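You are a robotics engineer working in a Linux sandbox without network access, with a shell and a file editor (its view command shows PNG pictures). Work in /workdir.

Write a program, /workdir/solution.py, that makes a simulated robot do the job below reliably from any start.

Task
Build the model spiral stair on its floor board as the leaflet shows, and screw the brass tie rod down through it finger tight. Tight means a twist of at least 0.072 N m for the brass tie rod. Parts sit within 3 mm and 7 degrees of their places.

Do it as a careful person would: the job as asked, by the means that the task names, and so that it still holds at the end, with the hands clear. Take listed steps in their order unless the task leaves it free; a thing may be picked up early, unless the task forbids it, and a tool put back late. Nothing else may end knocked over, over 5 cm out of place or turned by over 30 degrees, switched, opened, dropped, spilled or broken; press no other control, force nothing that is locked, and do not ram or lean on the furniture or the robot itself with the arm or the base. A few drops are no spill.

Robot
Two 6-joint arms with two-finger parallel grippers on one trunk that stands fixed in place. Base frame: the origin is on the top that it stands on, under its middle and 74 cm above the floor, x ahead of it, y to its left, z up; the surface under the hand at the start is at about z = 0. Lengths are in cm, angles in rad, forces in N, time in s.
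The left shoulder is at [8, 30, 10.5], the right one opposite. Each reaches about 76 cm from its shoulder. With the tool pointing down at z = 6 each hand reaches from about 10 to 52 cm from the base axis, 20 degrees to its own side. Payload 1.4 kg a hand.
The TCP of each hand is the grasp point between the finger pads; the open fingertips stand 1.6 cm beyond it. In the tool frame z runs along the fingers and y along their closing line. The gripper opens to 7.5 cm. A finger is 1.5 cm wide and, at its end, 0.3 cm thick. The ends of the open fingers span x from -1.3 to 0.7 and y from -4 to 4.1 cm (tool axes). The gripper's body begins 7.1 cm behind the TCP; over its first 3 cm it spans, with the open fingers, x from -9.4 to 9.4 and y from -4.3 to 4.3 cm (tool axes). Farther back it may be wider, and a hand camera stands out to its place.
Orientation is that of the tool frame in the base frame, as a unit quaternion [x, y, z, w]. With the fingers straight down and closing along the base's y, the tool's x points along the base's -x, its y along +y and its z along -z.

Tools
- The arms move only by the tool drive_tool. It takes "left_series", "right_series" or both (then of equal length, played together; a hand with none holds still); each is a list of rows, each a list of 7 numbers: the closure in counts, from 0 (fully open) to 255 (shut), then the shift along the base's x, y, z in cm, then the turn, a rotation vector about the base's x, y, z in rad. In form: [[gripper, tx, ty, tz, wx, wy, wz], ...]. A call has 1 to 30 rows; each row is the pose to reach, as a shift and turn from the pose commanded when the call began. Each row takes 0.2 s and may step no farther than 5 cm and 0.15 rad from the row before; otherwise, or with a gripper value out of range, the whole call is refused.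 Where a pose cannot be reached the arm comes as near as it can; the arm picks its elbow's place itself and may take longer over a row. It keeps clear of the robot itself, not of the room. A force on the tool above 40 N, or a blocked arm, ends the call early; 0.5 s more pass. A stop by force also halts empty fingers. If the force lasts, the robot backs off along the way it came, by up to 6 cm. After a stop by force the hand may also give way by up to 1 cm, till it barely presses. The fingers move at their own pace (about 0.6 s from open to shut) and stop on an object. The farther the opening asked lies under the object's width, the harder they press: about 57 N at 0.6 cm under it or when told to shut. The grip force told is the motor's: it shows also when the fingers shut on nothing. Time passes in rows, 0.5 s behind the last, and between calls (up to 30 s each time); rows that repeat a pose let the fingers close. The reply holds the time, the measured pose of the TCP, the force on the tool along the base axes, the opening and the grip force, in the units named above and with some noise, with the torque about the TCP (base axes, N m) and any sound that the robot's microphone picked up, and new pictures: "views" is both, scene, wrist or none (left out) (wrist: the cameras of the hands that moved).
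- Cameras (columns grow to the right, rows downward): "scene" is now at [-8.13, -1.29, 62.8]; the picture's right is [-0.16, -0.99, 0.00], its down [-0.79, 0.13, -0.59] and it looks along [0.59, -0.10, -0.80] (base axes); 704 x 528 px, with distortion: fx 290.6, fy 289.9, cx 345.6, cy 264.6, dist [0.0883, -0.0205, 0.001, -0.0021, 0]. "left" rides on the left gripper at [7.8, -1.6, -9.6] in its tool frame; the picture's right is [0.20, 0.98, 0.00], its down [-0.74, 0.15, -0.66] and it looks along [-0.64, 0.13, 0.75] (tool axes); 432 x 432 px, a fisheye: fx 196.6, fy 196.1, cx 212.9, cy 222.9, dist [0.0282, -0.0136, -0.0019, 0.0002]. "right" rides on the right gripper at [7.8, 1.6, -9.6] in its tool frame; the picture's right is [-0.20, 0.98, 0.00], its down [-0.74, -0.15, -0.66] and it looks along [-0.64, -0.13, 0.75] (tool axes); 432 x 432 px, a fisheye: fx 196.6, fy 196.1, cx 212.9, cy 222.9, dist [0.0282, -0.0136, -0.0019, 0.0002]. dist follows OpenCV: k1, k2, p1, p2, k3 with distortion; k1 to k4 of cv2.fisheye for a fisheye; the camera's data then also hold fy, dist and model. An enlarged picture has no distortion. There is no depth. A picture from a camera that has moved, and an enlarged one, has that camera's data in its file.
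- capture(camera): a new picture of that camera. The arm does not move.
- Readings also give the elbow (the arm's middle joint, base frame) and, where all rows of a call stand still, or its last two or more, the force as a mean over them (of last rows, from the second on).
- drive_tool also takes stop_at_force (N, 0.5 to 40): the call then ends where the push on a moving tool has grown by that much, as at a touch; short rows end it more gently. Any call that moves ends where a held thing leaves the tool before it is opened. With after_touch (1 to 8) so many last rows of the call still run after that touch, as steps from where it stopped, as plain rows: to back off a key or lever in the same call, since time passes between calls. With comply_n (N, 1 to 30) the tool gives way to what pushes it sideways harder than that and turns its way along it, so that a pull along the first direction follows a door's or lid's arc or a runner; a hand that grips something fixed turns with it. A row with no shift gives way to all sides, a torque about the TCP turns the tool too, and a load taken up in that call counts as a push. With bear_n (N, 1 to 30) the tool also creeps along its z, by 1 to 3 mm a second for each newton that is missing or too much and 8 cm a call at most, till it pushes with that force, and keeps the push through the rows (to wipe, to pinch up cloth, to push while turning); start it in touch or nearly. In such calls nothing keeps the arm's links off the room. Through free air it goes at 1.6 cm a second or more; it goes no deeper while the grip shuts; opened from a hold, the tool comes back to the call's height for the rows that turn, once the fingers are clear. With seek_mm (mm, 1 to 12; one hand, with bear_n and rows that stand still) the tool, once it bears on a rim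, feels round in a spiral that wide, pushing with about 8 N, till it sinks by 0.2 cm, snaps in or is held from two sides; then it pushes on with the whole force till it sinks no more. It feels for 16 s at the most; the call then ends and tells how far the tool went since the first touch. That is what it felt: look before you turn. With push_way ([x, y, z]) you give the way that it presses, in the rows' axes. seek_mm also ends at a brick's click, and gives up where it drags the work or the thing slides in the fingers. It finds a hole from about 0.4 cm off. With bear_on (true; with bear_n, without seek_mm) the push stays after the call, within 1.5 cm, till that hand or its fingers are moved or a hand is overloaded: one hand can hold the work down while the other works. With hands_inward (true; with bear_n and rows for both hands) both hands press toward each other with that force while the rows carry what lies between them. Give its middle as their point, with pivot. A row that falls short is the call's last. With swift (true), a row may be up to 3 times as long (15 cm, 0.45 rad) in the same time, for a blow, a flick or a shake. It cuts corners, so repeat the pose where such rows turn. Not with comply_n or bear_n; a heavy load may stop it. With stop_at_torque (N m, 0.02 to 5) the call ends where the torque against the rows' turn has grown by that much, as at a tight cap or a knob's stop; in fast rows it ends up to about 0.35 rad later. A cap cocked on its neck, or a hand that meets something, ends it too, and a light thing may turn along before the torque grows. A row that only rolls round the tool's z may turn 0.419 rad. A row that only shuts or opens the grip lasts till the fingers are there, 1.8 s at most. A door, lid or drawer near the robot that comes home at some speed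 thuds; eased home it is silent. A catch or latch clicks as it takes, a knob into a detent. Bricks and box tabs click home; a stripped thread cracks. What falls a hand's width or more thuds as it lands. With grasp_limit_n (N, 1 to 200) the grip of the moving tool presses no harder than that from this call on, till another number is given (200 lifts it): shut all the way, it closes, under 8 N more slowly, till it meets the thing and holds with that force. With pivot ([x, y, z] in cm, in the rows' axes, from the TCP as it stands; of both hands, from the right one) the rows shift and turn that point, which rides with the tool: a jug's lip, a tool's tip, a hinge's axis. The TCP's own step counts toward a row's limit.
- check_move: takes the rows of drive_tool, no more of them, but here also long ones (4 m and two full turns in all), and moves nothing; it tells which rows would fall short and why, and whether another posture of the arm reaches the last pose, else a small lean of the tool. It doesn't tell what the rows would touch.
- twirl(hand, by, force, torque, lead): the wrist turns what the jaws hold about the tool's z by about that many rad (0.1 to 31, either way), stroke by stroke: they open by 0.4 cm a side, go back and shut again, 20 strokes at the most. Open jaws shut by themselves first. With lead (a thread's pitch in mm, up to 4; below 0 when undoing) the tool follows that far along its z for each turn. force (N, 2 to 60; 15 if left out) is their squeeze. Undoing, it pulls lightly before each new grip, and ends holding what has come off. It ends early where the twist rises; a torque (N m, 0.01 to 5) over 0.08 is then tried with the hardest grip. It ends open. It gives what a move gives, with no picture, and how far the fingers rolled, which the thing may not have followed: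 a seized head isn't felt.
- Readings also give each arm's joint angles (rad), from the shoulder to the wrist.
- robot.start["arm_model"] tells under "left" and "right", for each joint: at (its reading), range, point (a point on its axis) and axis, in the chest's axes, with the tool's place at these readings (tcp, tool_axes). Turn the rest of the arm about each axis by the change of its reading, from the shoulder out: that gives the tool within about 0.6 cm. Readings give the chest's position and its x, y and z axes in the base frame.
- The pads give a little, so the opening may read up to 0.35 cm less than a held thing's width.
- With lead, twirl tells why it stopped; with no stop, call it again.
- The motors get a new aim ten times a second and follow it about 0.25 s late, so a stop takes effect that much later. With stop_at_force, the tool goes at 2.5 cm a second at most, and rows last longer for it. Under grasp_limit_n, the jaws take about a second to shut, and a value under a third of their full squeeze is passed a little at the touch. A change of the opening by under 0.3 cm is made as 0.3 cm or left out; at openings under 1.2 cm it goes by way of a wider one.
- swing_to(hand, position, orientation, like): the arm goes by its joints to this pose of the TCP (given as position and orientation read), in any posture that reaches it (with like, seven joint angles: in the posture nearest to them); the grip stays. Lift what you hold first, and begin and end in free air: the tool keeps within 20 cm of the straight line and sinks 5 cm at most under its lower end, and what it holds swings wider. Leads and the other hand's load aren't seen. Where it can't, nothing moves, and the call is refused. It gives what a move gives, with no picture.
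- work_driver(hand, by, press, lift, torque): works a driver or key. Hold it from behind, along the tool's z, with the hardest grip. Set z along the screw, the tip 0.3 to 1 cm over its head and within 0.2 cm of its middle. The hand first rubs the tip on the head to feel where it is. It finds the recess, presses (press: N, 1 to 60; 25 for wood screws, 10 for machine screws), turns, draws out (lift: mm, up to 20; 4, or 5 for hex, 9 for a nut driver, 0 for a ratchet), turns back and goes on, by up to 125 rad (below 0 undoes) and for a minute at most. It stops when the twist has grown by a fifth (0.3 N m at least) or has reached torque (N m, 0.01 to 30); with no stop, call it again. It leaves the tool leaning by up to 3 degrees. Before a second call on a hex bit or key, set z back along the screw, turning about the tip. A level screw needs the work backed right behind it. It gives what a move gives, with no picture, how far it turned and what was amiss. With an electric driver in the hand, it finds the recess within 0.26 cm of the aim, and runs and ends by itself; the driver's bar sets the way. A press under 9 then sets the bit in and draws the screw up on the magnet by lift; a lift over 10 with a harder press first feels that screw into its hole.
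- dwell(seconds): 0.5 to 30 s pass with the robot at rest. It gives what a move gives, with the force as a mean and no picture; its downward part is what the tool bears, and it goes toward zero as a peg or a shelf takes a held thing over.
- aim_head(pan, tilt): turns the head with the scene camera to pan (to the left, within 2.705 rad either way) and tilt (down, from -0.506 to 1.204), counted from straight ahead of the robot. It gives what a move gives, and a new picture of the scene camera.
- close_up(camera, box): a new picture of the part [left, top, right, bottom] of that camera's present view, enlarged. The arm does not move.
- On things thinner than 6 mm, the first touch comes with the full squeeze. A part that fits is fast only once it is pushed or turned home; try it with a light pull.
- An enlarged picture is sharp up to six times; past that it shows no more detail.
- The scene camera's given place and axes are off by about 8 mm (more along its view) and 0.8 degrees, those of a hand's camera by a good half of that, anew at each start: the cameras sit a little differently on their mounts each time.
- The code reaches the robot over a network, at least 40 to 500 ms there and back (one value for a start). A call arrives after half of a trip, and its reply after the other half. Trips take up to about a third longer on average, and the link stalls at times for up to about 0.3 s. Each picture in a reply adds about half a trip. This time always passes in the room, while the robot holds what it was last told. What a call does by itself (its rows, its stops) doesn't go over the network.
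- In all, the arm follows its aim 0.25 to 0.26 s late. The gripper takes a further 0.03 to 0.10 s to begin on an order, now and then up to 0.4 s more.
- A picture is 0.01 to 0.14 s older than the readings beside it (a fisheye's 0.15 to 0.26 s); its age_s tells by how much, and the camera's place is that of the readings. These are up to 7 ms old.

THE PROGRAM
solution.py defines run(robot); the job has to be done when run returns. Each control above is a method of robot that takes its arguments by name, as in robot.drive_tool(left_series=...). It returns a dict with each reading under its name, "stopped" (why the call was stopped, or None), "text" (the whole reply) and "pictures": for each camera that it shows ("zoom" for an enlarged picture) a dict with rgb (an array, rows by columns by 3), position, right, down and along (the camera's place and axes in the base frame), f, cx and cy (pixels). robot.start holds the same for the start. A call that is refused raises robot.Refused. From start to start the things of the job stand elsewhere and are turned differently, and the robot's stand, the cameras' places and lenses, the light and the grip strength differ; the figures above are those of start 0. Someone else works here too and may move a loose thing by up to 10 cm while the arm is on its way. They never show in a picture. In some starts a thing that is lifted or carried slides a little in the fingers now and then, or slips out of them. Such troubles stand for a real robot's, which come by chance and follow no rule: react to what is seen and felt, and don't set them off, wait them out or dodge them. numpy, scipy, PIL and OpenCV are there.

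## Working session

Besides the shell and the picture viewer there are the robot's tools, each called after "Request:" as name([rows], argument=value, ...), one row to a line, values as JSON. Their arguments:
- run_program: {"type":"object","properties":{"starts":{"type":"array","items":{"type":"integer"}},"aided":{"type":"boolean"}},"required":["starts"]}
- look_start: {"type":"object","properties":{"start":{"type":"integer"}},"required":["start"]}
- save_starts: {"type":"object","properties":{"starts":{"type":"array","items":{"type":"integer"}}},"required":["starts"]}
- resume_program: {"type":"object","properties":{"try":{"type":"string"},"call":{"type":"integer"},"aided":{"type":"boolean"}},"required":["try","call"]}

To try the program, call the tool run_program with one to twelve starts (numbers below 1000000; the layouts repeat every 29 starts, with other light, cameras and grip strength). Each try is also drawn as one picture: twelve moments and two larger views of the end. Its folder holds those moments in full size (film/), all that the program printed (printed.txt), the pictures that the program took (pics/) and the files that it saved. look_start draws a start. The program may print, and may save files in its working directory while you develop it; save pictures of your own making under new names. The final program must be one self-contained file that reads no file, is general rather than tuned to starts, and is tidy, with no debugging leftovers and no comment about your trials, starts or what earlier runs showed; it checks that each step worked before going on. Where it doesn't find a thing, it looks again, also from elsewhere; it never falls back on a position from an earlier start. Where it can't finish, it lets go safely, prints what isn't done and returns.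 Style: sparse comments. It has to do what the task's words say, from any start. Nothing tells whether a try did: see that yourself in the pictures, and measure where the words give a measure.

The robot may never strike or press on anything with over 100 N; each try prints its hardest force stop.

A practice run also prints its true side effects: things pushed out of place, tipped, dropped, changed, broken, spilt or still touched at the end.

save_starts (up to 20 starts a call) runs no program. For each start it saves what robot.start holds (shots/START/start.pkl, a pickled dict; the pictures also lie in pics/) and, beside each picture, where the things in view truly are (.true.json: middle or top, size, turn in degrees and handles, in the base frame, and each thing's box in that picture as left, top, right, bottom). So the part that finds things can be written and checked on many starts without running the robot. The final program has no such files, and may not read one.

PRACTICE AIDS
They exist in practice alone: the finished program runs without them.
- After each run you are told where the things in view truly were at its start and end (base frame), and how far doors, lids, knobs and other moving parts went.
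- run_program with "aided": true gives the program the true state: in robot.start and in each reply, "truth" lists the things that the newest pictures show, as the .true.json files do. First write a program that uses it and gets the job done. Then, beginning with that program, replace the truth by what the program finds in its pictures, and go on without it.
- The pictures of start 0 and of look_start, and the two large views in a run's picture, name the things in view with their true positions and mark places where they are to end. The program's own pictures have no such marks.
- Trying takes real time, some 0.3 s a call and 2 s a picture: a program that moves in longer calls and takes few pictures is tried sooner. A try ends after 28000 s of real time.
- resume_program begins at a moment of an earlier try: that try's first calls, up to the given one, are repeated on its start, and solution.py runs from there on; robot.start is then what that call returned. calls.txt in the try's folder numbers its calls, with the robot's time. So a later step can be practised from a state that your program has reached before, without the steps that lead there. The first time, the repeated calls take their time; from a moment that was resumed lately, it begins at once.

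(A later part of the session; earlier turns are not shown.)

```bash
cd /workdir; cat src/f_3stack.py
```

```text
# ---------------------------------------------------------------- stacking

HOPELESS = 30.0


def approach(level):
    """A part's last poses over its seat, kept off the rail of the tread below."""
    return [pose(None, [0, 1.5, max(3.0, 9.5 - seat(level)[2, 3])]), pose(None, [0, 0.5, 1.9]), np.eye(4)]


class Stacker(Mover):
    def lifting(self, grasps, T, things, leeway=0):
        """The effort of lifting a part from T, for each arm and grasp."""
        return np.array([lift_effort(arm, self.world.room(arm, things), T, grasps, leeway) for arm in self.arms])

    def seating(self, level):
        world, grasps = self.world, GRASPS[kind_at(level)]
        stages = [world.board.T @ seat(level) @ T for T in approach(level)[::-1]]
        costs = []
        for arm in self.arms:
            room = world.room(arm, world.fixed(level))
            local = apply(inv(stages[0]), room.balls[:, :3])
            room.balls = room.balls[(local[:, 2] + room.balls[:, 3] > 0) & (np.linalg.norm(local, axis=1) > 2)]
            costs.append(np.where(by_rail(grasps.poses), np.inf, grasps.cost + effort(arm, room, stages, grasps.poses)))
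        return np.array(costs)

    def choose(self):
        """The next move as arm, part, grasp and the place on the table to take it to (None: to its seat)."""
        world = self.world
        level, parts = len(world.stack), [p for p in world.parts if not p.fallen]
        levels = range(level, TREADS + 1)
        seats = {k: self.seating(k) for k in levels}
        for part in world.parts:
            urgent = all(p.kind is not kind_at(level) for p in parts)
            move = part.fallen and self.righting(part, seats[level if part.kind is TREAD else TREADS], 1 if urgent else 0.5)
            if move:
                return move
        now = [self.lifting(GRASPS[p.kind].poses, p.T, world.things(p)) + 3 * p.failures for p in parts]
        later = [{k: self.lifting(GRASPS[p.kind].poses, p.T, world.fixed(k)) for k in (3, 6, 9) if k > level} for p in parts]
        cost, pressing = np.full((len(parts), len(levels)), 1e4), set()
        for (i, p), k in itertools.product(enumerate(parts), levels):
            if p.kind is kind_at(k):
                lift = now[i] if k == level else later[i][3 * math.ceil(k / 3)]
                cost[i, k - level] = min((lift + seats[k]).min(), HOPELESS * (1 + np.isinf(lift).all() * (1 + (k == level))))
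                if cost[i, k - level] >= HOPELESS and lift.min() > now[i].min() + 3:
                    pressing.add((k, i))
        cost[:, 0] -= 200
        order = {level + k: i for i, k in zip(*linear_sum_assignment(cost))}
        DBG.say('plan', [(int(k), int(i), round(float(cost[i, k - level] + 200 * (k == level)), 1)) for k, i in sorted(order.items())])  #D
        for k, i in pressing.intersection(order.items()):
            move = self.restage(parts[i], GRASPS[parts[i].kind], now[i], seats[k])
            if move:
                return move
        i = order.get(level)
        if i is None or parts[i].kind is not kind_at(level):
            raise Halted(f'no {kind_at(level).name} is to be seen')
        total = now[i] + seats[level]
        if total.min() < HOPELESS:
            a, g = np.unravel_index(total.argmin(), total.shape)
            return self.arms[a], parts[i], GRASPS[parts[i].kind].poses[g], None
        move = self.restage(parts[i], GRASPS[parts[i].kind], now[i], seats[level])
        if move is None:
            for arm in self.arms:
                arm.barred, arm.caution = [], arm.caution * 0.5
            raise Halted(f'the {parts[i].kind.name} is out of reach')
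        return move

    def righting(self, part, seating, leeway):
        """A move that puts a fallen part back on its feet, or None."""
        grasps = fallen_grasps(part.kind, part.T)
        if len(grasps.cost) == 0:
            return None
        lift = self.lifting(grasps.poses, part.T, self.world.things(part), leeway)
        best = np.argsort((lift + grasps.cost).min(0))[:100]
        DBG.say('fallen', part.T[:3, 2], part.T[:3, 3], len(grasps.cost), np.isfinite(lift).sum(1), (lift + grasps.cost).min())  #D
        return self.restage(part, Grasps(*(a[best] for a in grasps)), lift[:, best], seating)

    def bare_places(self, foot, others, own=None):
        """Random poses on the table at which these points find it bare, or taken only by the thing that is to go there."""
        world = self.world
        for arm in self.arms:
            self.park(arm)
        view, hiding = world.scene(), world.arm_bodies()
        bare = (np.ptp(view.rgb, axis=2) < 28) & (view.rgb.mean(2) > 110)
        taken = np.vstack([t.balls for t in others])[:, :2]
        for x, y, turn in self.rng.uniform([10, world.area[0, 1] + 8, -np.pi], [world.back - 4, world.area[1, 1] - 8, np.pi], (3000, 3)):
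            T = pose(rz(turn), [x, y, 0])
            points = apply(T, foot)
            free = view.sample(view.project(points), bare * 1.0) > 0.9
            if own:
                free |= cdist(points[:, :2], own.balls[:, :2]).min(1) < 1.5
            if free.all() and cdist(points[:, :2], taken).min() > 2 and world.shown(view, hiding, T[None, :3, 3])[0] == 1:
                yield T

    def restage(self, part, grasps, lift, seating):
        """A move to a bare place on the table from which the part can be seated, or None."""
        world, kind = self.world, part.kind
        if np.isinf(lift).all():
            return None
        others = [t for t in world.parts if t is not part] + world.fixed(TREADS)
        foot, best = kind.balls[kind.balls[:, 2] < 1, :3], (np.inf, None)
        for tried, T in enumerate(self.bare_places(np.vstack([ring(2.5, 0, 8), 1.3 * foot, foot]), others, part)):
            first = lift + grasps.cost + self.lifting(grasps.puts, T, others)
            second = self.lifting(GRASPS[kind].poses, T, others) + seating
            cost = 0.5 * first.min() + min(second.min(), 2 * HOPELESS + 0.2 * np.linalg.norm(T[:2, 3] - [26, 0]))
            if cost < best[0]:
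                a, g = np.unravel_index(first.argmin(), first.shape)
                best = cost, (self.arms[a], part, grasps.poses[g], T)
            if tried > (150 if best[0] < HOPELESS else 500):
                break
        DBG.say('restage', kind.name, show(part.T), best[0], best[1] and show(best[1][3]))  #D
        return best[1]

    def pick(self, arm, part, grasp, spot):
        """Lifts a part, unless it is no longer as it was planned for."""
        world, kind, planned, height = self.world, part.kind, part.T, hover(grasp)
        self.acquaint(arm)
        self.move(arm, raised(part.T, height) @ grasp, part.T @ grasp)
        if part not in world.glance(arm, part.T[:2, 3], target=part) and not (world.upset and world.sight_fallen(arm, part)):
            world.parts.remove(part)
            arm.barred.append(arm.joints)
            raise Halted(f'a {kind.name} is gone')
        if part.kind is not kind or np.linalg.norm(between(planned, part.T) * [1, 1, 1, 8, 8, 8]) > 2 - part.fallen:
            return
        if np.isinf(lift_effort(arm, world.room(arm, world.things(part)), part.T, grasp[None], part.fallen)[0]):
            return
        arm.check(arm.solve(part.T[None] @ grasp), 0.7)
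        arm.line(raised(part.T, 2.5) @ grasp)
        L = inv(arm.tool) @ part.T
        views = [arm.look(), arm.look(apply(L, HUB_BOX), 1.6)]
        others = [arm.body()] + [(t.kind.solids, inv(arm.tool) @ t.T) for t in world.things(part) if t.distance(part) < 22]
        L, share = self.track(kind, L, views, others, 0.6)
        DBG.say('near', between(arm.tool @ L, part.T) * U, share)  #D
        DBG.draw('near', views, [(kind.solids, L)], others)  #D
        shift, turn = np.linalg.norm(between(arm.tool @ L, part.T).reshape(2, 3), axis=1)
        if share < 0.65 or shift > 1.2 or turn > 0.07 + 0.1 * part.fallen:
            part.failures += 1
            arm.barred.append(arm.solve(part.T @ grasp))
            arm.line(raised(arm.tool, height - 2.5))
            return
        arm.anchor(L, part.T)
        arm.line(raised(part.T, 0.2) @ grasp, 0.7)
        if np.abs(arm.settle(part.T @ grasp, near=(0.1, 0.1, 0.08), angle=0.03) * [1, 1, 1.5, 4, 4, 4]).max() > 0.35:
            arm.barred.append(arm.solve(part.T @ grasp))
            arm.line(raised(arm.tool, height))
            return
        if by_rail(grasp) and not part.fallen:
            turn = squaring(kind, grasp)
            part.T, grasp = part.T @ turn, inv(turn) @ grasp
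        L = inv(arm.tool) @ part.T
        arm.grip(0)
        DBG.say('gripped', arm.gap, arm.read('gripper_force'), between(grasp, inv(L)) * U)  #D
        if abs(arm.gap - (0.2 if by_rail(grasp) else 1.95)) > 0.45:
            part.failures += 1
            raise Halted('the grasp missed')
        world.parts.remove(part)
        L[1, 3] = inv(grasp)[1, 3]
        world.held = Hold(arm, part, L, spot)
        arm.line(raised(arm.tool, height))
        self.in_hand()

    def track(self, kind, L, views, others, reach):
        """Fits a part near a pose in the tool's frame; if that fits badly, from poses slid along the fingers, too."""
        best = L, 0.0
        for attempt in range(14):
            T = L
            if attempt:
                turn = rot([0, self.rng.normal() * 0.012 * attempt, 0])
                T = pose(turn, self.rng.normal(size=3) * [1, 0.2, 1] * 0.035 * attempt) @ L
            if attempt or reach > 0.3:
                T = fit(kind.solids, T, views[:1], others, max(reach, 0.6))[0]
            T, share, _ = fit(kind.solids, T, views, others, 0.2)
            if share > best[1] + 0.06:
                best = T, share
            if best[1] > 0.78 - 0.015 * attempt:
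                break
        return best

    def in_hand(self):
        hold = self.world.held
        arm, kind, L = hold.arm, hold.kind, hold.L
        views = [arm.look(), arm.look(apply(L, HUB_BOX), 1.4)]
        T, share = self.track(kind, L, views, [arm.body()], 0.4)
        DBG.say('in hand', between(L, T) * U, share, arm.gap)  #D
        DBG.draw('held', views, [(kind.solids, T)], [arm.body()])  #D
        DBG.keep('held', views, L=T, gap=arm.gap)  #D
        if share < 0.55 or hold.lost:
            raise Halted(f'the {kind.name} is not in the fingers as it should be')
        hold.L = T
        return T

    def local_seat(self, B, views, others):
        """The next seat, from the topmost part rather than from the board as a whole."""
        world, level = self.world, len(self.world.stack)
        if level == 0:
            foot = fit(BOARD.solids[-4:], B, views, others + [(BOARD.solids[:-4], B)], 0.15, sigma=[0.05] * 3 + [1e-4] * 3)[0]
            return foot @ seat(0)
        below = [(BOARD.solids, B)] + [(TREAD.solids, B @ T) for T in world.stack[:-1]]
        top = inv(B) @ fit(TREAD.solids, B @ world.stack[-1], views, others + below, 0.15, sigma=(0.1, 0.1, 0.1, 0.003, 0.003, 0.05))[0]
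        twist = heading(inv(seat(level - 1)) @ world.stack[-1]) + np.clip(heading(inv(world.stack[-1]) @ top), -0.015, 0.015)
        DBG.say('   top', show(inv(seat(level - 1)) @ top) * [10, 10, 10, 1, 1, 1])  #D
        return B @ pose(None, top[:3, 3] - seat(level - 1)[:3, 3]) @ seat(level) @ pose(rz(twist - np.clip(twist, -0.02, 0.02)))

    def sight(self, arm, kind, L, reach=0.25):
        """The held part and its seat, both in the tool's frame."""
        world, level = self.world, len(self.world.stack)
        stair = world.stair_model()
        B = inv(arm.tool) @ world.board.T
        below = apply(B @ seat(level), block([-1.2, 1.2], [-1.2, 1.2], [-1.3, 0]))
        views = [arm.look(), arm.look(np.vstack([apply(L, HUB_BOX), below]))]
        L, held = self.track(kind, L, views, [arm.body(), (stair, B)], 0.25)
        others = [arm.body(), (kind.solids, L)]
        B, share = self.fit_stair(arm, views, others, reach)
        S = self.local_seat(B, views, others)
        DBG.say('sight: part in seat', show(inv(S) @ L) * [10, 10, 10, 1, 1, 1], held, share, 'innov', between(arm.tool @ B, world.board.T) * U, 'F', arm.read('contact_force'))  #D
        DBG.draw('sight', views, [(kind.solids, L), (stair, B)], [arm.body()])  #D
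        DBG.keep('sight', views, L=L, B=B, gap=arm.gap, stack=list(world.stack))  #D
        if min(held, share) < 0.5:
            raise Halted(f'the {kind.name} or its seat is not to be seen')
        arm.anchor(B, world.board.T)
        if world.held:
            world.held.L = L
        return L, S

    def poise(self, L, target, aside):
        """Brings the held part to where lowering it leads onto the spigot, or that far aside of it."""
        arm, kind = self.world.held.arm, self.world.held.kind
        for _ in range(5):
            poised = nudge(raised(target, SPIGOT - 0.05), np.r_[aside, 0, 0, 0] - 0.35 * arm.dip(L)[1])
            if np.linalg.norm(between(arm.tool @ L, poised)[:3]) > 0.6:
                arm.line(raised(poised, 0.1) @ inv(L), 1.2)
            arm.settle(poised, L, (0.05, 0.05, 0.13))
            L, S = self.sight(arm, kind, L)
            target = arm.tool @ S
            miss = between(target, arm.tool @ L)
            miss += arm.dip(L)[1] * (miss[2] - SPIGOT + 0.05) - np.r_[aside, 0, 0, 0]
            if np.linalg.norm(miss[:2]) < 0.08 and np.abs(miss[3:]).max() < 0.035:
                break
        return L, target, np.linalg.norm(miss[:2]) < 0.2 and np.abs(miss[3:]).max() < 0.06

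    def descend(self, L, target):
        """Lowers the held part while it stays on its line, pressing harder where friction holds it up."""
        arm = self.world.held.arm
        miss, press = between(target, arm.tool @ L), 0.0
        for _ in range(6):
            arm.lower(L, min(miss[2], 0.6) + press)
            before, miss = miss, between(target, arm.tool @ L)
            if miss[2] < 0.1 or np.linalg.norm(miss[:2]) > 0.3:
                break
            if before[2] - miss[2] < 0.04:
                if press > 0.9 or miss[2] > SPIGOT - 0.09:
                    break
                press += 0.5
        if press:
            arm.send([arm.joints])

    def mate(self, L, target):
        """Works the held part down onto the spigot."""
        arm, kind = self.world.held.arm, self.world.held.kind
        # The camera judges depth less well than width, so further tries go along its line of sight.
        along = unit(arm.tool[:3, :3] @ (L[:3, 3] - arm.camera.eye) * [1, 1, 0])
        for shift in (0, -0.07, 0.07, 0, -0.14, 0.14):
            L, target, ready = self.poise(L, target, shift * along)
            if not ready:
                continue
            self.descend(L, target)
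            L, S = self.sight(arm, kind, L)
            target, height = arm.tool @ S, (inv(S) @ L)[2, 3]
            if height < 0.22:
                return L
            arm.lower(L, height - SPIGOT - 0.3)
        raise Halted(f'the {kind.name} will not go onto its seat')

    def release(self, arm, kind, L):
        """Lets go of a part on its seat; gives its pose and the seat's, and whether it sits."""
        arm.grip(OPEN)
        self.world.held = None
        for _ in range(2):
            L, S = self.sight(arm, kind, L)
            miss = between(np.eye(4), inv(S) @ L)
            if miss[2] < 0.2 and np.linalg.norm(miss[:3]) < 0.45 and np.abs(miss[3:5]).max() < 0.05 and abs(miss[5]) < 0.1:
                return L, S, True
            self.link.call('dwell', seconds=1.5)
        return L, S, False

    def place(self):
        world, level, hold = self.world, len(self.world.stack), self.world.held
        arm, kind, L = hold.arm, hold.kind, hold.L
        over, beside, _ = approach(level)
        self.move(arm, world.board.T @ seat(level) @ over @ inv(L))
        L, S = self.sight(arm, kind, L, 1.0)
        target = arm.tool @ S
        arm.line(target @ beside @ inv(L), 1.2)
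        for _ in range(3):
            L, S, sits = self.release(arm, kind, self.mate(L, target))
            if sits:
                break
            target = arm.tool @ S
            arm.grip(0)
            if not 1.5 < arm.gap < 2.4:
                raise Halted(f'the {kind.name} does not sit')
            world.held = hold
            arm.lower(L, -SPIGOT - 0.2)
            L, S = self.sight(arm, kind, L)
        else:
            raise Halted(f'the {kind.name} does not sit')
        twist = wrap(heading(inv(seat(level)) @ inv(world.board.T) @ arm.tool @ L))
        world.stack.append(seat(level) @ pose(rz(twist)))
        DBG.say('SEATED', level, np.degrees(twist))  #D
        self.back_off(arm, 1.0)

    def set_down(self):
        """Stands the held part on its spot or, if that keeps failing, puts it back as it was."""
        world, hold = self.world, self.world.held
        arm, part, height = hold.arm, hold.thing, hover(inv(hold.L))
        T = part.T
        if hold.spot is not None and hold.failures < 2:
            T = hold.spot @ setting(part.kind, inv(hold.L))[0] if part.fallen else hold.spot
        DBG.say('set down', T[:3, 2], T[:3, 3], hold.failures)  #D
        self.move(arm, raised(T, height) @ inv(hold.L), T @ inv(hold.L))
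        with contextlib.suppress(Halted):
            self.in_hand()
        arm.line(raised(T, 1.0) @ inv(hold.L))
        arm.line(raised(T, -0.2) @ inv(hold.L), 0.4)
        arm.grip(OPEN)
        world.held = None
        part.T = upright(T)
        world.parts.append(part)
        arm.line(raised(arm.tool, height))
        if part not in world.glance(arm, T[:2, 3], target=part):
            raise Halted(f'the {part.kind.name} does not stand where it was put')

    def step(self):
        arm, part, grasp, spot = self.choose()
        DBG.say('CHOSE', arm.side, part.kind.name, show(part.T), 'grasp yaw', np.degrees(math.atan2(-grasp[1, 0], -grasp[0, 0])), 'tilt', math.acos(-grasp[2, 2]), grasp[:3, 3], spot is not None and show(spot))  #D
        self.pick(arm, part, grasp, spot)
```

```bash
cd /workdir; cat src/f_2moves.py src/f_6job.py src/x_exp28.py; cat dev/an86.py
```

```text
# ---------------------------------------------------------------- getting about and looking round

class Mover:
    def __init__(self, robot):
        self.link = Link(robot)
        self.world = World(self.link)
        self.arms = self.world.arms
        self.rng = np.random.default_rng(0)

    def wake(self):
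        """Calibrates the hand cameras and takes the arms up and out of the scene camera's way."""
        for arm in self.arms:
            arm.calibrate()
            x, y, z = arm.tool[:3, 3]
            corners = [arm.solve(pose(tool_axes(0, tilt), [x, y, height])) for tilt, height in ((0.2, z + 6), (0.5, 25))]
            arm.follow(arm.path([arm.joints] + corners + [arm.parked], 3.5))
        self.link.call('aim_head', pan=0, tilt=1.0)

    def go(self, arm, goals):
        """Takes a free way to the first of these postures, if the robot would also go on to the others."""
        world, route = self.world, None
        if arm.chain.spare(goals).min() > 0:
            route = world.room(arm, world.things()).route(arm, goals[0], arm.gap, world.load(arm))
        if route is None:
            arm.barred.append(np.nan_to_num(goals[-1]))
            raise Barred('there is no free way')
        DBG.say('route', arm.side, len(route), arm.links(route)[0][:, :3, 3].round(0).tolist())  #D
        arm.check(np.vstack([route, goals[1:]]), len(goals) > 1)
        arm.travel(route)

    def park(self, arm):
        if np.abs(arm.joints - arm.parked).max() > 0.1:
            self.go(arm, arm.parked[None])

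    def move(self, arm, *goals):
        for other in self.arms:
            if other is not arm:
                self.park(other)
        self.go(arm, arm.solve(np.array(goals)))

    def back_off(self, arm, margin=2.0):
        """Draws a hand out from among things, upwards or, if empty, also backwards."""
        room, load = self.world.room(arm, self.world.things()), self.world.load(arm)
        for _ in range(4):
            qs = arm.leant([raised(arm.tool, 3)] + [arm.tool @ pose(None, -3 * UP)] * (load is None))
            clear = room.clearance(arm, np.vstack([arm.joints, qs]), arm.gap, load)
            if clear[0] > margin or len(qs) == 0:
                return
            arm.travel([qs[clear[1:].argmax()]], 1.5)

    def draw_back(self, arm):
        """Takes the open fingers off the knob, backwards or, if the joints won't have that, upwards."""
        for q in arm.leant([arm.tool @ pose(None, -4 * UP), raised(arm.tool, 3)])[:1]:
            arm.travel([q], 0.8)

    def vantages(self, arm, cells, hiding):
        """Safe poses of the tool, each with how much of the cells its camera would show."""
        room, n = self.world.room(arm, self.world.things()), 900
        out = self.rng.uniform(-1.6, 1.6, n)
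        T = np.tile(np.eye(4), (n, 1, 1))
        T[:, :3, :3] = tool_axes(out + self.rng.uniform(-0.9, 0.9, n), self.rng.uniform(0.05, 0.55, n))
        T[:, :3, 3] = arm.chain.base + np.c_[np.c_[np.cos(out), np.sin(out)] * self.rng.uniform(18, 48, (n, 1)),
                                             self.rng.uniform(room.floor + 5, 27, n)]
        T = T[(arm.chain.spare(arm.solve(T)) > 0.12) & (cdist(T[:, :3, 3], cells).min(1) < 36)]
        if len(T):
            T = T[room.clearance(arm, arm.solve(T), OPEN) >= 3.5]
        return [(self.world.shown(arm.camera.moved(t), hiding + [(arm.body()[0], t)], cells), t, arm) for t in T]

    def explore(self):
        """Looks with the hands where the scene camera can't, while anything is missing."""
        world = self.world
        for _ in range(8):
            if all(world.missing(kind) <= 0 for kind in (TREAD, LANDING, ROD)):
                return
            weight = world.unseen * (cdist(world.CELLS, np.vstack([t.balls for t in world.things()])[:, :3]).min(1) > 1.5)
            cells = world.CELLS[self.rng.choice(len(weight), 50, p=weight ** 2 / np.square(weight).sum())]
            views = [v for arm in self.arms for v in self.vantages(arm, cells, [t.body for t in world.fixed()])]
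            shown, T, arm = max(views, key=lambda v: v[0].sum())
            centre = (shown + 1e-6) @ cells / (shown + 1e-6).sum()
            DBG.say('explore', arm.side, shown.sum(), centre, T[:3, 3])  #D
            with contextlib.suppress(Barred):
                self.acquaint(arm)
                self.move(arm, T)
                world.glance(arm, centre[:2], 20)
                if world.missing(ROD):
                    self.spot_rack(arm, centre)

    def spot_rack(self, arm, centre):
        view = arm.look()
        with contextlib.suppress(Halted):
            rack = self.seek(arm, view, [arm.body()], RACK, pose(None, centre * [1, 1, 0]), 22)
            self.world.put_rack(arm.tool @ rack)
            DBG.say('spotted rack', show(self.world.stand.T), show(arm.tool @ rack))  #D
            DBG.draw('rack', [view], [(RACK.solids, rack)], [arm.body()])  #D

    def acquaint(self, arm):
        """Has an arm look at the board once, to bring its camera and the scene camera into agreement."""
        world = self.world
        if not arm.acquainted:
            cells = apply(world.board.T, np.vstack([ring(5.5, FLOOR_Z, 4, np.pi / 4), [[0, 0, PEDESTAL_Z]]]))
            views = self.vantages(arm, cells, [t.body for t in (world.rod, world.stand) if t])
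            self.move(arm, max(views, key=lambda v: v[0].sum() - 0.03 * np.linalg.norm(v[1][:3, 3] - cells[-1]))[1])
            self.seek_stair(arm, arm.look(), [arm.body()])

    def seek(self, arm, view, hiding, kind, known, span=14):
        """Searches a hand camera's picture for a large thing near its place; gives its pose in the tool's frame."""
        for tool in arm.doubtful_tool():
            found = detect([kind], view.moved(tool), [(s, tool @ T) for s, T in hiding], known[:2, 3] - span, known[:2, 3] + span, 3, [known])
            if found:
                return fit(kind.solids, inv(tool) @ found[0].T, [view], hiding, 0.4)[0]
        raise Halted(f'the {kind.name} is not to be seen')

    def seek_stair(self, arm, view, hiding):
        world = self.world
        B = self.seek(arm, view, hiding, world.stair(view.moved(arm.tool)), world.board.T)
        DBG.say('seek stair', between(arm.tool @ B, world.board.T) * U)  #D
        DBG.draw('stair', [view], [(world.stair_model(), B)], hiding)  #D
        if np.linalg.norm(between(arm.levelled(B), world.board.T) * [1, 1, 0, 0, 0, 15]) > 1.5 and not world.board_in_place():
            raise Halted('the board has been moved')
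        arm.anchor(B, world.board.T)
        arm.acquainted = True

    def fit_stair(self, arm, views, others, reach):
        """The board's pose in the tool's frame, and the share of the stair's edges that agree with it."""
        stair, B = self.world.stair_model(), inv(arm.tool) @ self.world.board.T
        if reach > 0.3:
            B, share, _ = fit(stair, B, views[:1], others, reach)
            if share < 0.55:
                self.seek_stair(arm, views[0], others)
                B = inv(arm.tool) @ self.world.board.T
        return fit(stair, B, views, others, 0.25)[:2]

    def survey(self):
        """Finds everything anew, with the arms out of the way."""
        world = self.world
        for arm in self.arms:
            self.park(arm)
        if not (world.find_board() and world.find_stack()):
            self.look_elsewhere('the stair is not to be seen as it should stand')
        if world.leaflet is None:
            world.find_leaflet()
        if not world.held:
            world.find_things()
            DBG.say('parts', [(p.kind.name[0], *show(p.T)[[0, 1, 3]].round().tolist()) for p in world.parts])  #D
            self.explore()
            if world.rod is None:
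                self.look_elsewhere('the tie rod is not to be seen')

    def look_elsewhere(self, trouble):
        self.link.call('aim_head', pan=self.rng.uniform(-0.4, 0.4), tilt=self.rng.uniform(0.85, 1.15))
        raise Halted(trouble)
# ---------------------------------------------------------------- the whole job

class Builder(Screwer):
    SETBACKS = 16

    def __init__(self, robot):
        super().__init__(robot)
        self.troubles = (Halted, robot.Refused, ValueError)

    def advance(self):
        world, hold = self.world, self.world.held
        if hold is None:
            if len(world.stack) <= TREADS:
                self.step()
            elif not world.threaded:
                self.take_rod()
            elif abs(world.twist) > min(0.08 + 0.01 * self.straightened, 0.115):
                self.straighten()
                self.survey()
            elif not world.tight:
                self.screw()
                self.survey()
            else:
                world.done = True
        elif hold.kind is ROD:
            self.insert_rod() if hold.failures < 5 else self.lay_rod()
        elif hold.spot is None and hold.kind is kind_at(len(world.stack)) and hold.failures < 2:
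            if hold.failures:
                self.in_hand()
            self.place()
        else:
            self.set_down()

    def recover(self):
        """Opens empty fingers and draws both hands clear."""
        world, hold = self.world, self.world.held
        world.upset = True
        if hold:
            hold.failures += 1
            if hold.lost:
                world.held = None
                world.parts += [hold.thing] * (hold.kind is not ROD)
        for arm in self.arms:
            if world.load(arm) is None and abs(arm.gap - OPEN) > 0.3:
                arm.grip(OPEN)
            self.back_off(arm)

    def proceed(self):
        for _ in range(250):
            try:
                self.advance()
            except Barred:
                DBG.say('BARRED', DBG.where())  #D
                if self.world.held:
                    self.world.held.failures += 1
            DBG.check(self)  #D
            if self.world.done:
                return
        raise Halted('it goes on for too long')

    def work(self):
        """Does the job, looking at everything anew after each setback; gives the trouble that ended it, if any."""
        trouble = earlier = None
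        for _ in range(self.SETBACKS):
            try:
                if trouble:
                    self.recover()
                    if trouble == earlier and not self.world.held:
                        for arm in self.arms:
                            arm.forget()
                else:
                    self.wake()
                self.survey()
                self.proceed()
            except self.troubles as error:
                trouble, earlier = str(error), trouble
                DBG.say('SETBACK', trouble, DBG.where())  #D
                DBG.setback(self, trouble)  #D
            if self.world.done:
                return None
        return trouble

    def let_go(self):
        hold = self.world.held
        if hold:
            self.lay_rod() if hold.kind is ROD else self.set_down()

    def withdraw(self):
        """Puts down what a hand may still hold, and takes both arms out of the way."""
        for action in [self.recover, self.let_go] * 3 + [functools.partial(self.park, arm) for arm in self.arms]:
            with contextlib.suppress(*self.troubles):
                action()


def run(robot):
    builder = Builder(robot)
    trouble = builder.work()
    builder.withdraw()
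    if trouble:
        world = builder.world
        rod = 'tight' if world.tight else 'not tight' if world.threaded else 'not in the column'
        print(f'Not done ({trouble}): {len(world.stack)} of {TREADS + 1} parts are stacked, and the tie rod is {rod}.')
def run(robot):
    DBG.patience = 4
    def action(b):
        w = b.world
        near = lambda p: min(np.linalg.norm(p.T[:2, 3] - c) for c in ([13.5, -24], [15, -24.7], [8, 17.3], [12, 22], [7, 42.7], [16, 34.6]))
        def choose():
            part = min(w.parts, key=near)
            if near(part) > 2.5:
                w.done = True
                raise Barred('done')
            G = GRASPS[part.kind]
            move = b.restage(part, G, b.lifting(G.poses, part.T, w.things(part)) + 30 * ~by_rail(G.poses), b.seating(4))
            if move is None: raise Halted('no move')
            DBG.say('skew', heading(squaring(part.kind, move[2])))
            return move
        b.choose = choose
        print(b.work()); b.withdraw()
    guarded(robot, action)
exec(open('/workdir/dev/an78.py').read().split("if __name__")[0])
import time
for kind in (TREAD,LANDING):
    G=GRASPS[kind]; r=by_rail(G.poses)
    print(kind.name,len(G.cost),r.sum(),'min open room %.2f'%min(finger_room(T,kind.skin) for T in G.poses[r]),'puts skew',max(abs(heading(squaring(kind,T))) for T in G.puts[r]),np.unique(np.round([heading(squaring(kind,T)) for T in G.poses[r]],3)))
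DBG.level=0
for s in map(int,sys.argv[1:]):
    b=world_of(s); w=b.world; t0=time.time()
    def places(foot,others,own=None):
        taken=np.vstack([t.balls for t in others])[:,:2]
        for x,y,turn in b.rng.uniform([10,w.area[0,1]+8,-np.pi],[w.back-4,w.area[1,1]-8,np.pi],(3000,3)):
            T=pose(rz(turn),[x,y,0])
            if cdist(apply(T,foot)[:,:2],taken).min()>2: yield T
    b.bare_places=places; w.back=44
    if w.missing(TREAD) or w.missing(LANDING) or w.rod is None:
        for k in range(max(w.missing(TREAD),0)): w.parts.append(Thing(TREAD,pose(None,[40,-20-10*k if w.board.T[1,3]>0 else 20+10*k,0])))
        if w.missing(LANDING): w.parts.append(Thing(LANDING,pose(None,[30,-25 if w.board.T[1,3]>0 else 25,0])))
    out=[]; worst=9
    try:
      for n in range(16):
        if len(w.stack)>TREADS: break
        arm,part,g,spot=b.choose()
        own=w.room(arm,w.things(part)).distances(arm,arm.solve(np.array([raised(part.T,h)@g for h in (0,2,4)])),OPEN,low=True)[1].min(); worst=min(worst,own)
        if spot is None: w.parts.remove(part); w.stack.append(seat(len(w.stack)))
        else:
            out.append('L%d %s %s(%.0f,%.0f) skew %.1f own %.1f'%(len(w.stack),arm.side[0],'rail' if by_rail(g) else 'hub',*part.T[:2,3],heading(squaring(part.kind,g))*by_rail(g),own)); part.T=spot
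    except Halted as e: out.append(str(e))
    print(s,len(w.stack),'worst own %.1f'%worst,out,'%.0fs'%(time.time()-t0),flush=True)
```

```bash
cd /workdir; cat src/d_arm.py
```

```text
# ---------------------------------------------------------------- the arms

OPEN = 3.3


class Chain:
    """Closed-form kinematics of one arm, for single poses or arrays of them."""
    USED = [0, 1, 3, 4, 5, 6]
    MOTOR = np.array([-8.0, 0, 1.4])

    def __init__(self, model, chest):
        self.start = np.array(model['at'])[self.USED]
        self.lo, self.hi = np.array(model['range'])[self.USED].T
        points = np.array(model['point'])[self.USED] + chest
        axes = unit(np.array(model['axis'])[self.USED])
        tool = pose(ortho(np.array(model['tool_axes']).T), np.array(model['tcp']) + chest)
        for j in range(6):
            R = rot(-axes[j] * self.start[j])
            back = pose(R, points[j] - R @ points[j])
            points[j:], axes[j:], tool = apply(back, points[j:]), axes[j:] @ R.T, back @ tool
        self.sign = round(axes[0, 2])
        self.base = points[0] * [1, 1, 0]
        self.shoulder = (points[1] - self.base) * [1, 0, 1]
        self.upper, self.fore = np.diff(points[1:4], axis=0) * [1, 0, 1]
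        self.neck = (points[4] - points[3]) * UP
        self.zero = np.round(tool[:3, :3])
        self.offset = self.zero.T @ (tool[:3, 3] - points[3] - self.neck) * [1, 0, 1]

    def links(self, q):
        """Tool poses, and the places of shoulder, elbow, wrist pitch joint, wrist centre and the motor beside that."""
        q = np.asarray(q, float)
        R = rz(self.sign * q[..., 0])
        joints = [self.base + R @ self.shoulder]
        for j, link in enumerate((self.upper, self.fore, self.neck)):
            R = R @ about(1, q[..., j + 1])
            joints.append(joints[-1] + R @ link)
        joints.append(joints[3] + R @ self.MOTOR)
        R = R @ about(0, self.sign * q[..., 4]) @ about(1, q[..., 5]) @ self.zero
        T = np.zeros(q.shape[:-1] + (4, 4))
        T[..., :3, :3], T[..., :3, 3], T[..., 3, 3] = R, joints[3] + R @ self.offset, 1
        return T, np.stack(joints, -2)

    def fk(self, q):
        return self.links(q)[0]

    def jacobian(self, q, held=np.eye(4)):
        T = self.fk(q + np.vstack([np.zeros(6), np.eye(6) * 1e-5])) @ held
        spin = T[1:, :3, :3] @ T[0, :3, :3].T
        return np.c_[T[1:, :3, 3] - T[0, :3, 3], spin[:, 2, 1], spin[:, 0, 2], spin[:, 1, 0]].T * 1e5

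    def ik(self, T):
        """Elbow-up joint angles; NaN beyond the arm's length."""
        wrist = T[..., :3, 3] - T[..., :3, :3] @ self.offset - self.base
        swing = np.arctan2(wrist[..., 1], wrist[..., 0])
        M = rz(-swing) @ T[..., :3, :3] @ self.zero.T * self.sign
        pitch = np.arctan2(M[..., 0, 1], M[..., 2, 1]) % (2 * np.pi)
        x = np.hypot(wrist[..., 0], wrist[..., 1]) - self.shoulder[0] - self.neck[2] * np.sin(pitch)
        z = wrist[..., 2] - self.shoulder[2] - self.neck[2] * np.cos(pitch)
        a, b = np.linalg.norm(self.upper), np.linalg.norm(self.fore)
        with np.errstate(invalid='ignore'):
            bend = np.arccos((x * x + z * z - a * a - b * b) / (2 * a * b))
        lift = np.arctan2(x, z) - np.arctan2(b * np.sin(bend), a + b * np.cos(bend))
        elbow = bend - math.atan2(self.fore[0], self.fore[2])
        return np.stack([self.sign * swing, lift, elbow, pitch - lift - elbow,
                         np.arccos(np.clip(M[..., 1, 1] * self.sign, -1, 1)),
                         np.arctan2(M[..., 1, 0], -M[..., 1, 2])], -1)

    def spare(self, q):
        """How far the joints are from their limits and from a stretched elbow."""
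        room = np.minimum(q - self.lo, self.hi - q).min(-1)
        return np.nan_to_num(np.minimum(room, q[..., 2] - 0.45), nan=-1.0)


class Link:
    """The robot, with its latest readings."""

    def __init__(self, robot):
        self.robot, self.now = robot, robot.start
        self.white = {camera: table_colour(picture['rgb']) for camera, picture in robot.start['pictures'].items()}

    def call(self, name, **arguments):
        reply = getattr(self.robot, name)(**arguments)
        self.now = {**self.now, **reply}
        DBG.call(name, arguments, reply)  #D
        return reply

    def picture(self, camera, box=None):
        if box is None:
            picture = self.call('capture', camera=camera)['pictures'][camera]
        else:
            picture = self.call('close_up', camera=camera, box=[int(round(b)) for b in box])['pictures']['zoom']
        return View(picture, self.white[camera])


class Arm:
    FRICTION = np.array([11, 17, 17, 14, 11, 11]) / 1000
    SCATTER = np.array([1.5, 2.5, 2.5, 1.7, 1.2, 1.2]) / 1000
    WRIST = np.array([0, 0, 0, 1, 1, 1])
    SUBSETS = np.array(list(itertools.product([0, 1], repeat=6)), float)

    def __init__(self, link, side):
        self.link, self.side = link, side
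        self.chain = Chain(link.now['arm_model'][side], np.array(link.now['chest position']))
        self.aim, self.astray = self.chain.start.copy(), True
        self.closure = 0
        self.slack = np.array([self.FRICTION, self.FRICTION])
        self.mount = np.eye(4)
        self.camera = None
        self.barred, self.caution = [], 1.0
        self.forget()
        out = np.sign(self.chain.base[1]) * 0.95
        self.parked = self.chain.ik(pose(tool_axes(out, 0.45), self.chain.base + polar(29, out, 25)))

    def forget(self):
        """Drops all that sightings have told of the readings' errors."""
        self.postures, self.errors, self.acquainted = np.zeros((0, 6)), np.zeros((0, 6)), False

    def read(self, name):
        return np.array(self.link.now[f'{self.side}_{name}'], float)

    @property
    def gap(self):
        return float(self.read('finger_gap'))

    @property
    def joints(self):
        """The coarse joint readings, sharpened by the finer reading of the tool's pose."""
        q = self.read('joint angles')[Chain.USED]
        told = pose(Rotation.from_quat(self.read('orientation')).as_matrix(), self.read('position'))
        weight = np.array([100, 100, 100, 1200, 1200, 1200.0])
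        J = self.chain.jacobian(q) * weight[:, None]
        return q + np.linalg.solve(J.T @ J + 1500 ** 2 * np.eye(6), J.T @ (between(self.chain.fk(q), told) * weight))

    def error(self, q):
        """What the readings miss in these postures, as a shift and three wrist angles; near the last sighting, that rules."""
        if len(self.errors) == 0:
            return np.zeros(np.shape(q))
        apart = cdist(np.vstack([np.reshape(q, (-1, 6)), self.postures[-1]]), self.postures, 'sqeuclidean')
        weight = 1 / np.square(0.15 + apart)
        mean = weight @ self.errors / weight.sum(1, keepdims=True)
        return (mean + np.exp(-apart[:, -1:] / 0.6) * (self.errors[-1] - mean[-1]))[:-1].reshape(np.shape(q))

    def links(self, q, error=None):
        error = self.error(q) if error is None else error
        T, joints = self.chain.links(q + error * self.WRIST)
        T[..., :3, 3] += error[..., :3]
        return T, joints + error[..., None, :3]

    @property
    def tool(self):
        return self.links(self.joints)[0]

    def solve(self, T):
        error = np.broadcast_to(self.error(self.joints), T.shape[:-2] + (6,))
        for _ in range(3):
            told = T.copy()
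            told[..., :3, 3] -= error[..., :3]
            q = self.chain.ik(told) - error * self.WRIST
            error = self.error(np.nan_to_num(q))
        return q

    def leant(self, goals):
        """The postures for those of the poses that the joints allow; if there is none, with the least lean that helps."""
        for turns in (np.zeros((1, 3)), ring(0.08, 0, 8), ring(0.16, 0, 8), ring(0.25, 0, 8)):
            qs = self.solve(np.array([pose(rot(turn) @ T[:3, :3], T[:3, 3]) for T in goals for turn in turns]))
            qs = qs[self.chain.spare(qs) > 0.01]
            if len(qs):
                break
        return qs

    def jacobian(self, held=np.eye(4)):
        q = self.joints
        return self.chain.jacobian(q + self.error(q) * self.WRIST, held)

    def bent(self, turn):
        """The tool's pose if the wrist were off by this turn."""
        T, joints = self.links(self.joints)
        return pose(rot(turn), joints[3] - rot(turn) @ joints[3]) @ T

    def doubtful_tool(self):
        """The tool's pose as reckoned, and then as a bent wrist might have it."""
        return [self.bent(turn) for turn in np.vstack([np.zeros(3), ring(0.06, 0, 6), ring(0.11, 0, 10)])]

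    def levelled(self, seen):
        """Where a thing seen in the tool's frame is, given that it stands on the table."""
        return upright(self.bent(rotvec(onto((self.tool @ seen)[:3, 2], UP))) @ seen)

    def anchor(self, seen, known):
        """Notes the error of the readings, from a pose seen in the tool's frame whose true place is known."""
        q, true = self.joints, known @ inv(seen)
        error, spin = self.error(q), self.jacobian()[3:, 3:]
        DBG.anchor(self, q, true)  #D
        for _ in range(3):
            error[3:] += np.linalg.solve(spin, between(self.links(q, error)[0], true)[3:])
        error[:3] += between(self.links(q, error)[0], true)[:3]
        apart = np.abs(self.postures - q).max(1)
        others = apart > np.maximum(0.2, 0.4 * np.linalg.norm((self.errors - error)[:, :3], axis=1))
        self.postures, self.errors = np.vstack([self.postures[others], q]), np.vstack([self.errors[others], error])

    def body(self):
        return gripper_model(round(self.gap, 1)), np.eye(4)

    def rows(self, qs):
        origin = self.chain.fk(self.aim)
        return {self.side + '_series': [[int(self.closure)] + between(origin, T).tolist() for T in self.chain.fk(qs)]}

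    def send(self, qs, **options):
        qs = np.vstack([self.aim, np.clip(qs, self.chain.lo + 0.004, self.chain.hi - 0.004)])
        T = self.chain.fk(qs)
        steps = np.linalg.norm(np.reshape([between(A, B) for A, B in zip(T, T[1:])], (-1, 2, 3)), axis=2) / [4.5, 0.135]
        qs = np.vstack([np.linspace(a, b, 2 + int(step.max()))[1:] for a, b, step in zip(qs, qs[1:], steps)])
        for part in np.split(qs, range(30, len(qs), 30)):
            reply = self.link.call('drive_tool', **self.rows(part), **options)
            stopped, short = reply.get('stopped'), 'out of reach' in reply['text']
            self.aim = self.joints if stopped or short else part[-1]
            if stopped or short or self.astray:
                self.reset_aim()
            if stopped:
                raise Halted(stopped)
            if 'leant on' in reply['text'] or short and np.abs(self.joints - part[-1]).max() > 0.08:
                self.barred.append(part[-1])
                raise Halted('the arm fell short' if short else 'the arm touched something')

    def reset_aim(self):
        """Rows count from the commanded pose, which a stop or a shortfall leaves unknown: commands it outright."""
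        q = np.clip(self.aim, self.chain.lo + 0.01, self.chain.hi - 0.01)
        T, self.astray = self.chain.fk(q), True
        with contextlib.suppress(self.link.robot.Refused):
            self.link.call('swing_to', hand=self.side, position=T[:3, 3].tolist(), like=np.insert(q, 2, 0).tolist(),
                           orientation=Rotation.from_matrix(T[:3, :3]).as_quat().tolist())
            self.aim, self.astray = q, False

    def check(self, corners, play=0.0):
        """Asks whether the robot would let the arm pass through these postures, and stray from the last by some play;
        if not, plans keep away from that one."""
        corners = [self.aim] + list(corners)
        qs = np.vstack([np.linspace(a, b, 1 + min(4, 20 // len(corners)))[1:] for a, b in zip(corners, corners[1:])])
        strays = play * self.caution * np.diag([0.04, 0.025, 0.025, 0.04, 0.04, 0])[:5]
        qs = np.clip(np.vstack([qs, qs[-1] + strays, qs[-1] - strays]), self.chain.lo, self.chain.hi)
        text = self.link.call('check_move', **self.rows(qs))['text']
        if 'would meet' in text:
            DBG.say('check', len(qs), text[:160].replace('\n', ' | '))  #D
            self.barred.append(corners[-1])
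            raise Barred('the robot is in its own way')

    def follow(self, qs, rest=True, **options):
        """Leads each joint along the path by its friction; with rest, the command then goes back to the path's end."""
        qs = np.array(qs)
        before = self.joints
        way, lead = np.zeros(6), []
        for step, whole in zip(np.diff(np.vstack([before, qs]), axis=0), qs - before):
            way = np.where(np.abs(step) > 1e-3 / len(qs), np.sign(step), way)
            lead.append(way * np.where(way > 0, self.slack[0], self.slack[1]))
        rows = qs + lead
        self.send(np.vstack([rows, rows[-1], rows[-1]] + [qs[-1]] * rest), **options)
        return way

    def path(self, corners, speed):
        """Rows through these joint angles, eased in and out."""
        corners = np.array(corners)
        dense = np.vstack([np.linspace(a, b, 12)[:-1] for a, b in zip(corners, corners[1:])] + [corners[-1]])
        T = self.chain.fk(dense)
        turn = np.linalg.norm(np.diff(T[:, :3, :3], axis=0), axis=(1, 2)) / math.sqrt(2)
        shift = np.linalg.norm(np.diff(T[:, :3, 3], axis=0), axis=1)
        length = np.r_[0, np.cumsum(np.maximum(shift / speed, turn / min(0.1, 0.04 * speed)) + 1e-9)]
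        count = int(math.ceil(length[-1] + min(2.0, length[-1])))
        pace = np.minimum(np.minimum(np.arange(1, count + 1), np.arange(count, 0, -1)), 3.0)
        at = np.cumsum(pace) / pace.sum() * length[-1]
        return np.stack([np.interp(at, length, column) for column in dense.T], 1)

    def line(self, goal, speed=2.0):
        start = self.tool
        d = between(start, goal)
        qs = self.solve(np.array([nudge(start, d * s) for s in np.linspace(0, 1, 7)[1:]]))
        if self.chain.spare(qs).min() < -0.005:
            raise Halted('out of reach')
        self.follow(self.path(np.vstack([self.joints, qs]), speed))

    def travel(self, corners, speed=3.5):
        corners = [self.joints] + list(corners)
        self.follow(np.vstack([self.path(leg, speed) for leg in zip(corners, corners[1:])]))

    def settle(self, goal, held=np.eye(4), near=(0.05, 0.05, 0.08), angle=0.014, rounds=5):
        """Creeps up on a pose of the tool, or of what it holds, with short pulses of as few joints as will do; gives what is left."""
        weight = 1 / np.r_[near, np.broadcast_to(angle, 3)]
        for _ in range(rounds):
            q = self.joints
            miss = between(self.tool @ held, goal) * weight
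            DBG.say('    settle', miss / weight * [10, 10, 10, 57, 57, 57], level=2)  #D
            if np.abs(miss).max() < 1:
                break
            J = self.jacobian(held) * weight[:, None]
            Js = J * self.SUBSETS[:, None]
            steps = np.linalg.solve(Js.transpose(0, 2, 1) @ Js + 400 * np.eye(6), (miss @ Js)[..., None])[..., 0]
            cost = np.square(miss - steps @ J.T).sum(1) + self.SUBSETS @ np.square(J * self.SCATTER).sum(0)
            cost += 1e6 * ((steps < 0) & (q + steps < self.chain.lo) | (steps > 0) & (q + steps > self.chain.hi)).any(1)
            step = steps[1 + cost[1:].argmin()]
            step[np.abs(step) < 1e-3] = 0
            self.pulse(q, step / max(1, np.abs(step).sum() / 0.08))
        return between(self.tool @ held, goal)

    def dip(self, held):
        """The joint step that lowers what is held by 1 cm with the shoulder alone, and the shift and turn it gives."""
        column = self.jacobian(held)[:, 1]
        return np.eye(6)[1] / -column[2], column / -column[2]

    def lower(self, held, depth):
        """Lowers (or raises) by the shoulder alone: friction keeps the other joints, and so the line, steady."""
        q, step = self.joints, self.dip(held)[0] * depth
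        self.follow([q + step * share for share in (0.5, 1)])
        DBG.say('      lower', depth, step * 1000, 'got', (self.joints - q) * 1000, level=2)  #D

    def pulse(self, q, step):
        way = self.follow([q + step])
        moved = (self.joints - q) * way
        DBG.say('      pulse', step * 1000, 'got', (self.joints - q) * 1000, 'slack', np.where(way > 0, self.slack[0], self.slack[1]) * np.abs(way) * 1000, level=2)  #D
        short = np.abs(step) - moved
        short = np.where(moved < 7e-4, np.maximum(short, 0.003), 0.6 * short)
        self.slack += np.array([way > 0, way < 0]) * np.clip(short, -0.006, 0.006)
        self.slack = np.clip(self.slack, 0.4 * self.FRICTION, 2 * self.FRICTION)

    def grip(self, gap, force=30):
        """Moves the fingers and waits till they are there, or hold something."""
        self.closure = int(np.clip(round(255 * (1 - gap / 7.5)), 0, 255))
        q = self.joints
        for _ in range(4):
            self.send([q] * 2, grasp_limit_n=force)
            if abs(self.gap - gap) < 0.15 or gap < self.gap and self.read('gripper_force') > 0.6 * force:
                break

    def look(self, points=None, margin=1.15):
        """A picture of the hand camera in the tool's frame, enlarged to take in these points of that frame."""
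        box = None
        if points is not None:
            uv = self.camera.project(points)
            middle = (uv.min(0) + uv.max(0)) / 2 - self.camera.c
            least = 36 * math.cos(min(np.linalg.norm(middle / self.camera.f), 0.95)) ** 2
            half = np.clip(np.ptp(uv, axis=0).max() * margin / 2, least, 130)
            while np.linalg.norm(np.abs(middle) + half) > 1.07 * self.camera.f[0]:
                middle *= 0.99
            middle = np.clip(middle + self.camera.c, half, self.camera.w - half)
            box = np.r_[middle - half, middle + half]
        view = self.link.picture(self.side, box)
        return view.moved(self.mount @ inv(self.chain.fk(self.joints)))

    def closer(self, points, margin=1.15):
        """As look, but in the base frame."""
        return self.look(apply(inv(self.tool), points), margin).moved(self.tool)

    def calibrate(self):
        """Finds where the camera really sits, from the fingers in its pictures."""
        self.camera = self.look()
        for gap, reach in ((None, 1.0), (OPEN, 0.2)):
            if gap is None:
                views = [self.camera]
            else:
                self.grip(gap)
                self.link.call('dwell', seconds=0.5)
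                views = [self.look(), self.look(block([-3, 0.4], [-gap / 2 - 0.5, gap / 2 + 0.5], [-2, 1.6]))]
            F, share, _ = fit(*self.body(), views, (), reach, None, (1, 1, 1, 0.004, 0.004, 0.004))
            DBG.say('mount', self.side, between(np.eye(4), F) * [1, 1, 1, 57, 57, 57], share)  #D
            if share > 0.5 and np.linalg.norm(F[:3, 3]) < 2.5 * reach:
                self.mount, self.camera = inv(F) @ self.mount, self.camera.moved(inv(F))
```

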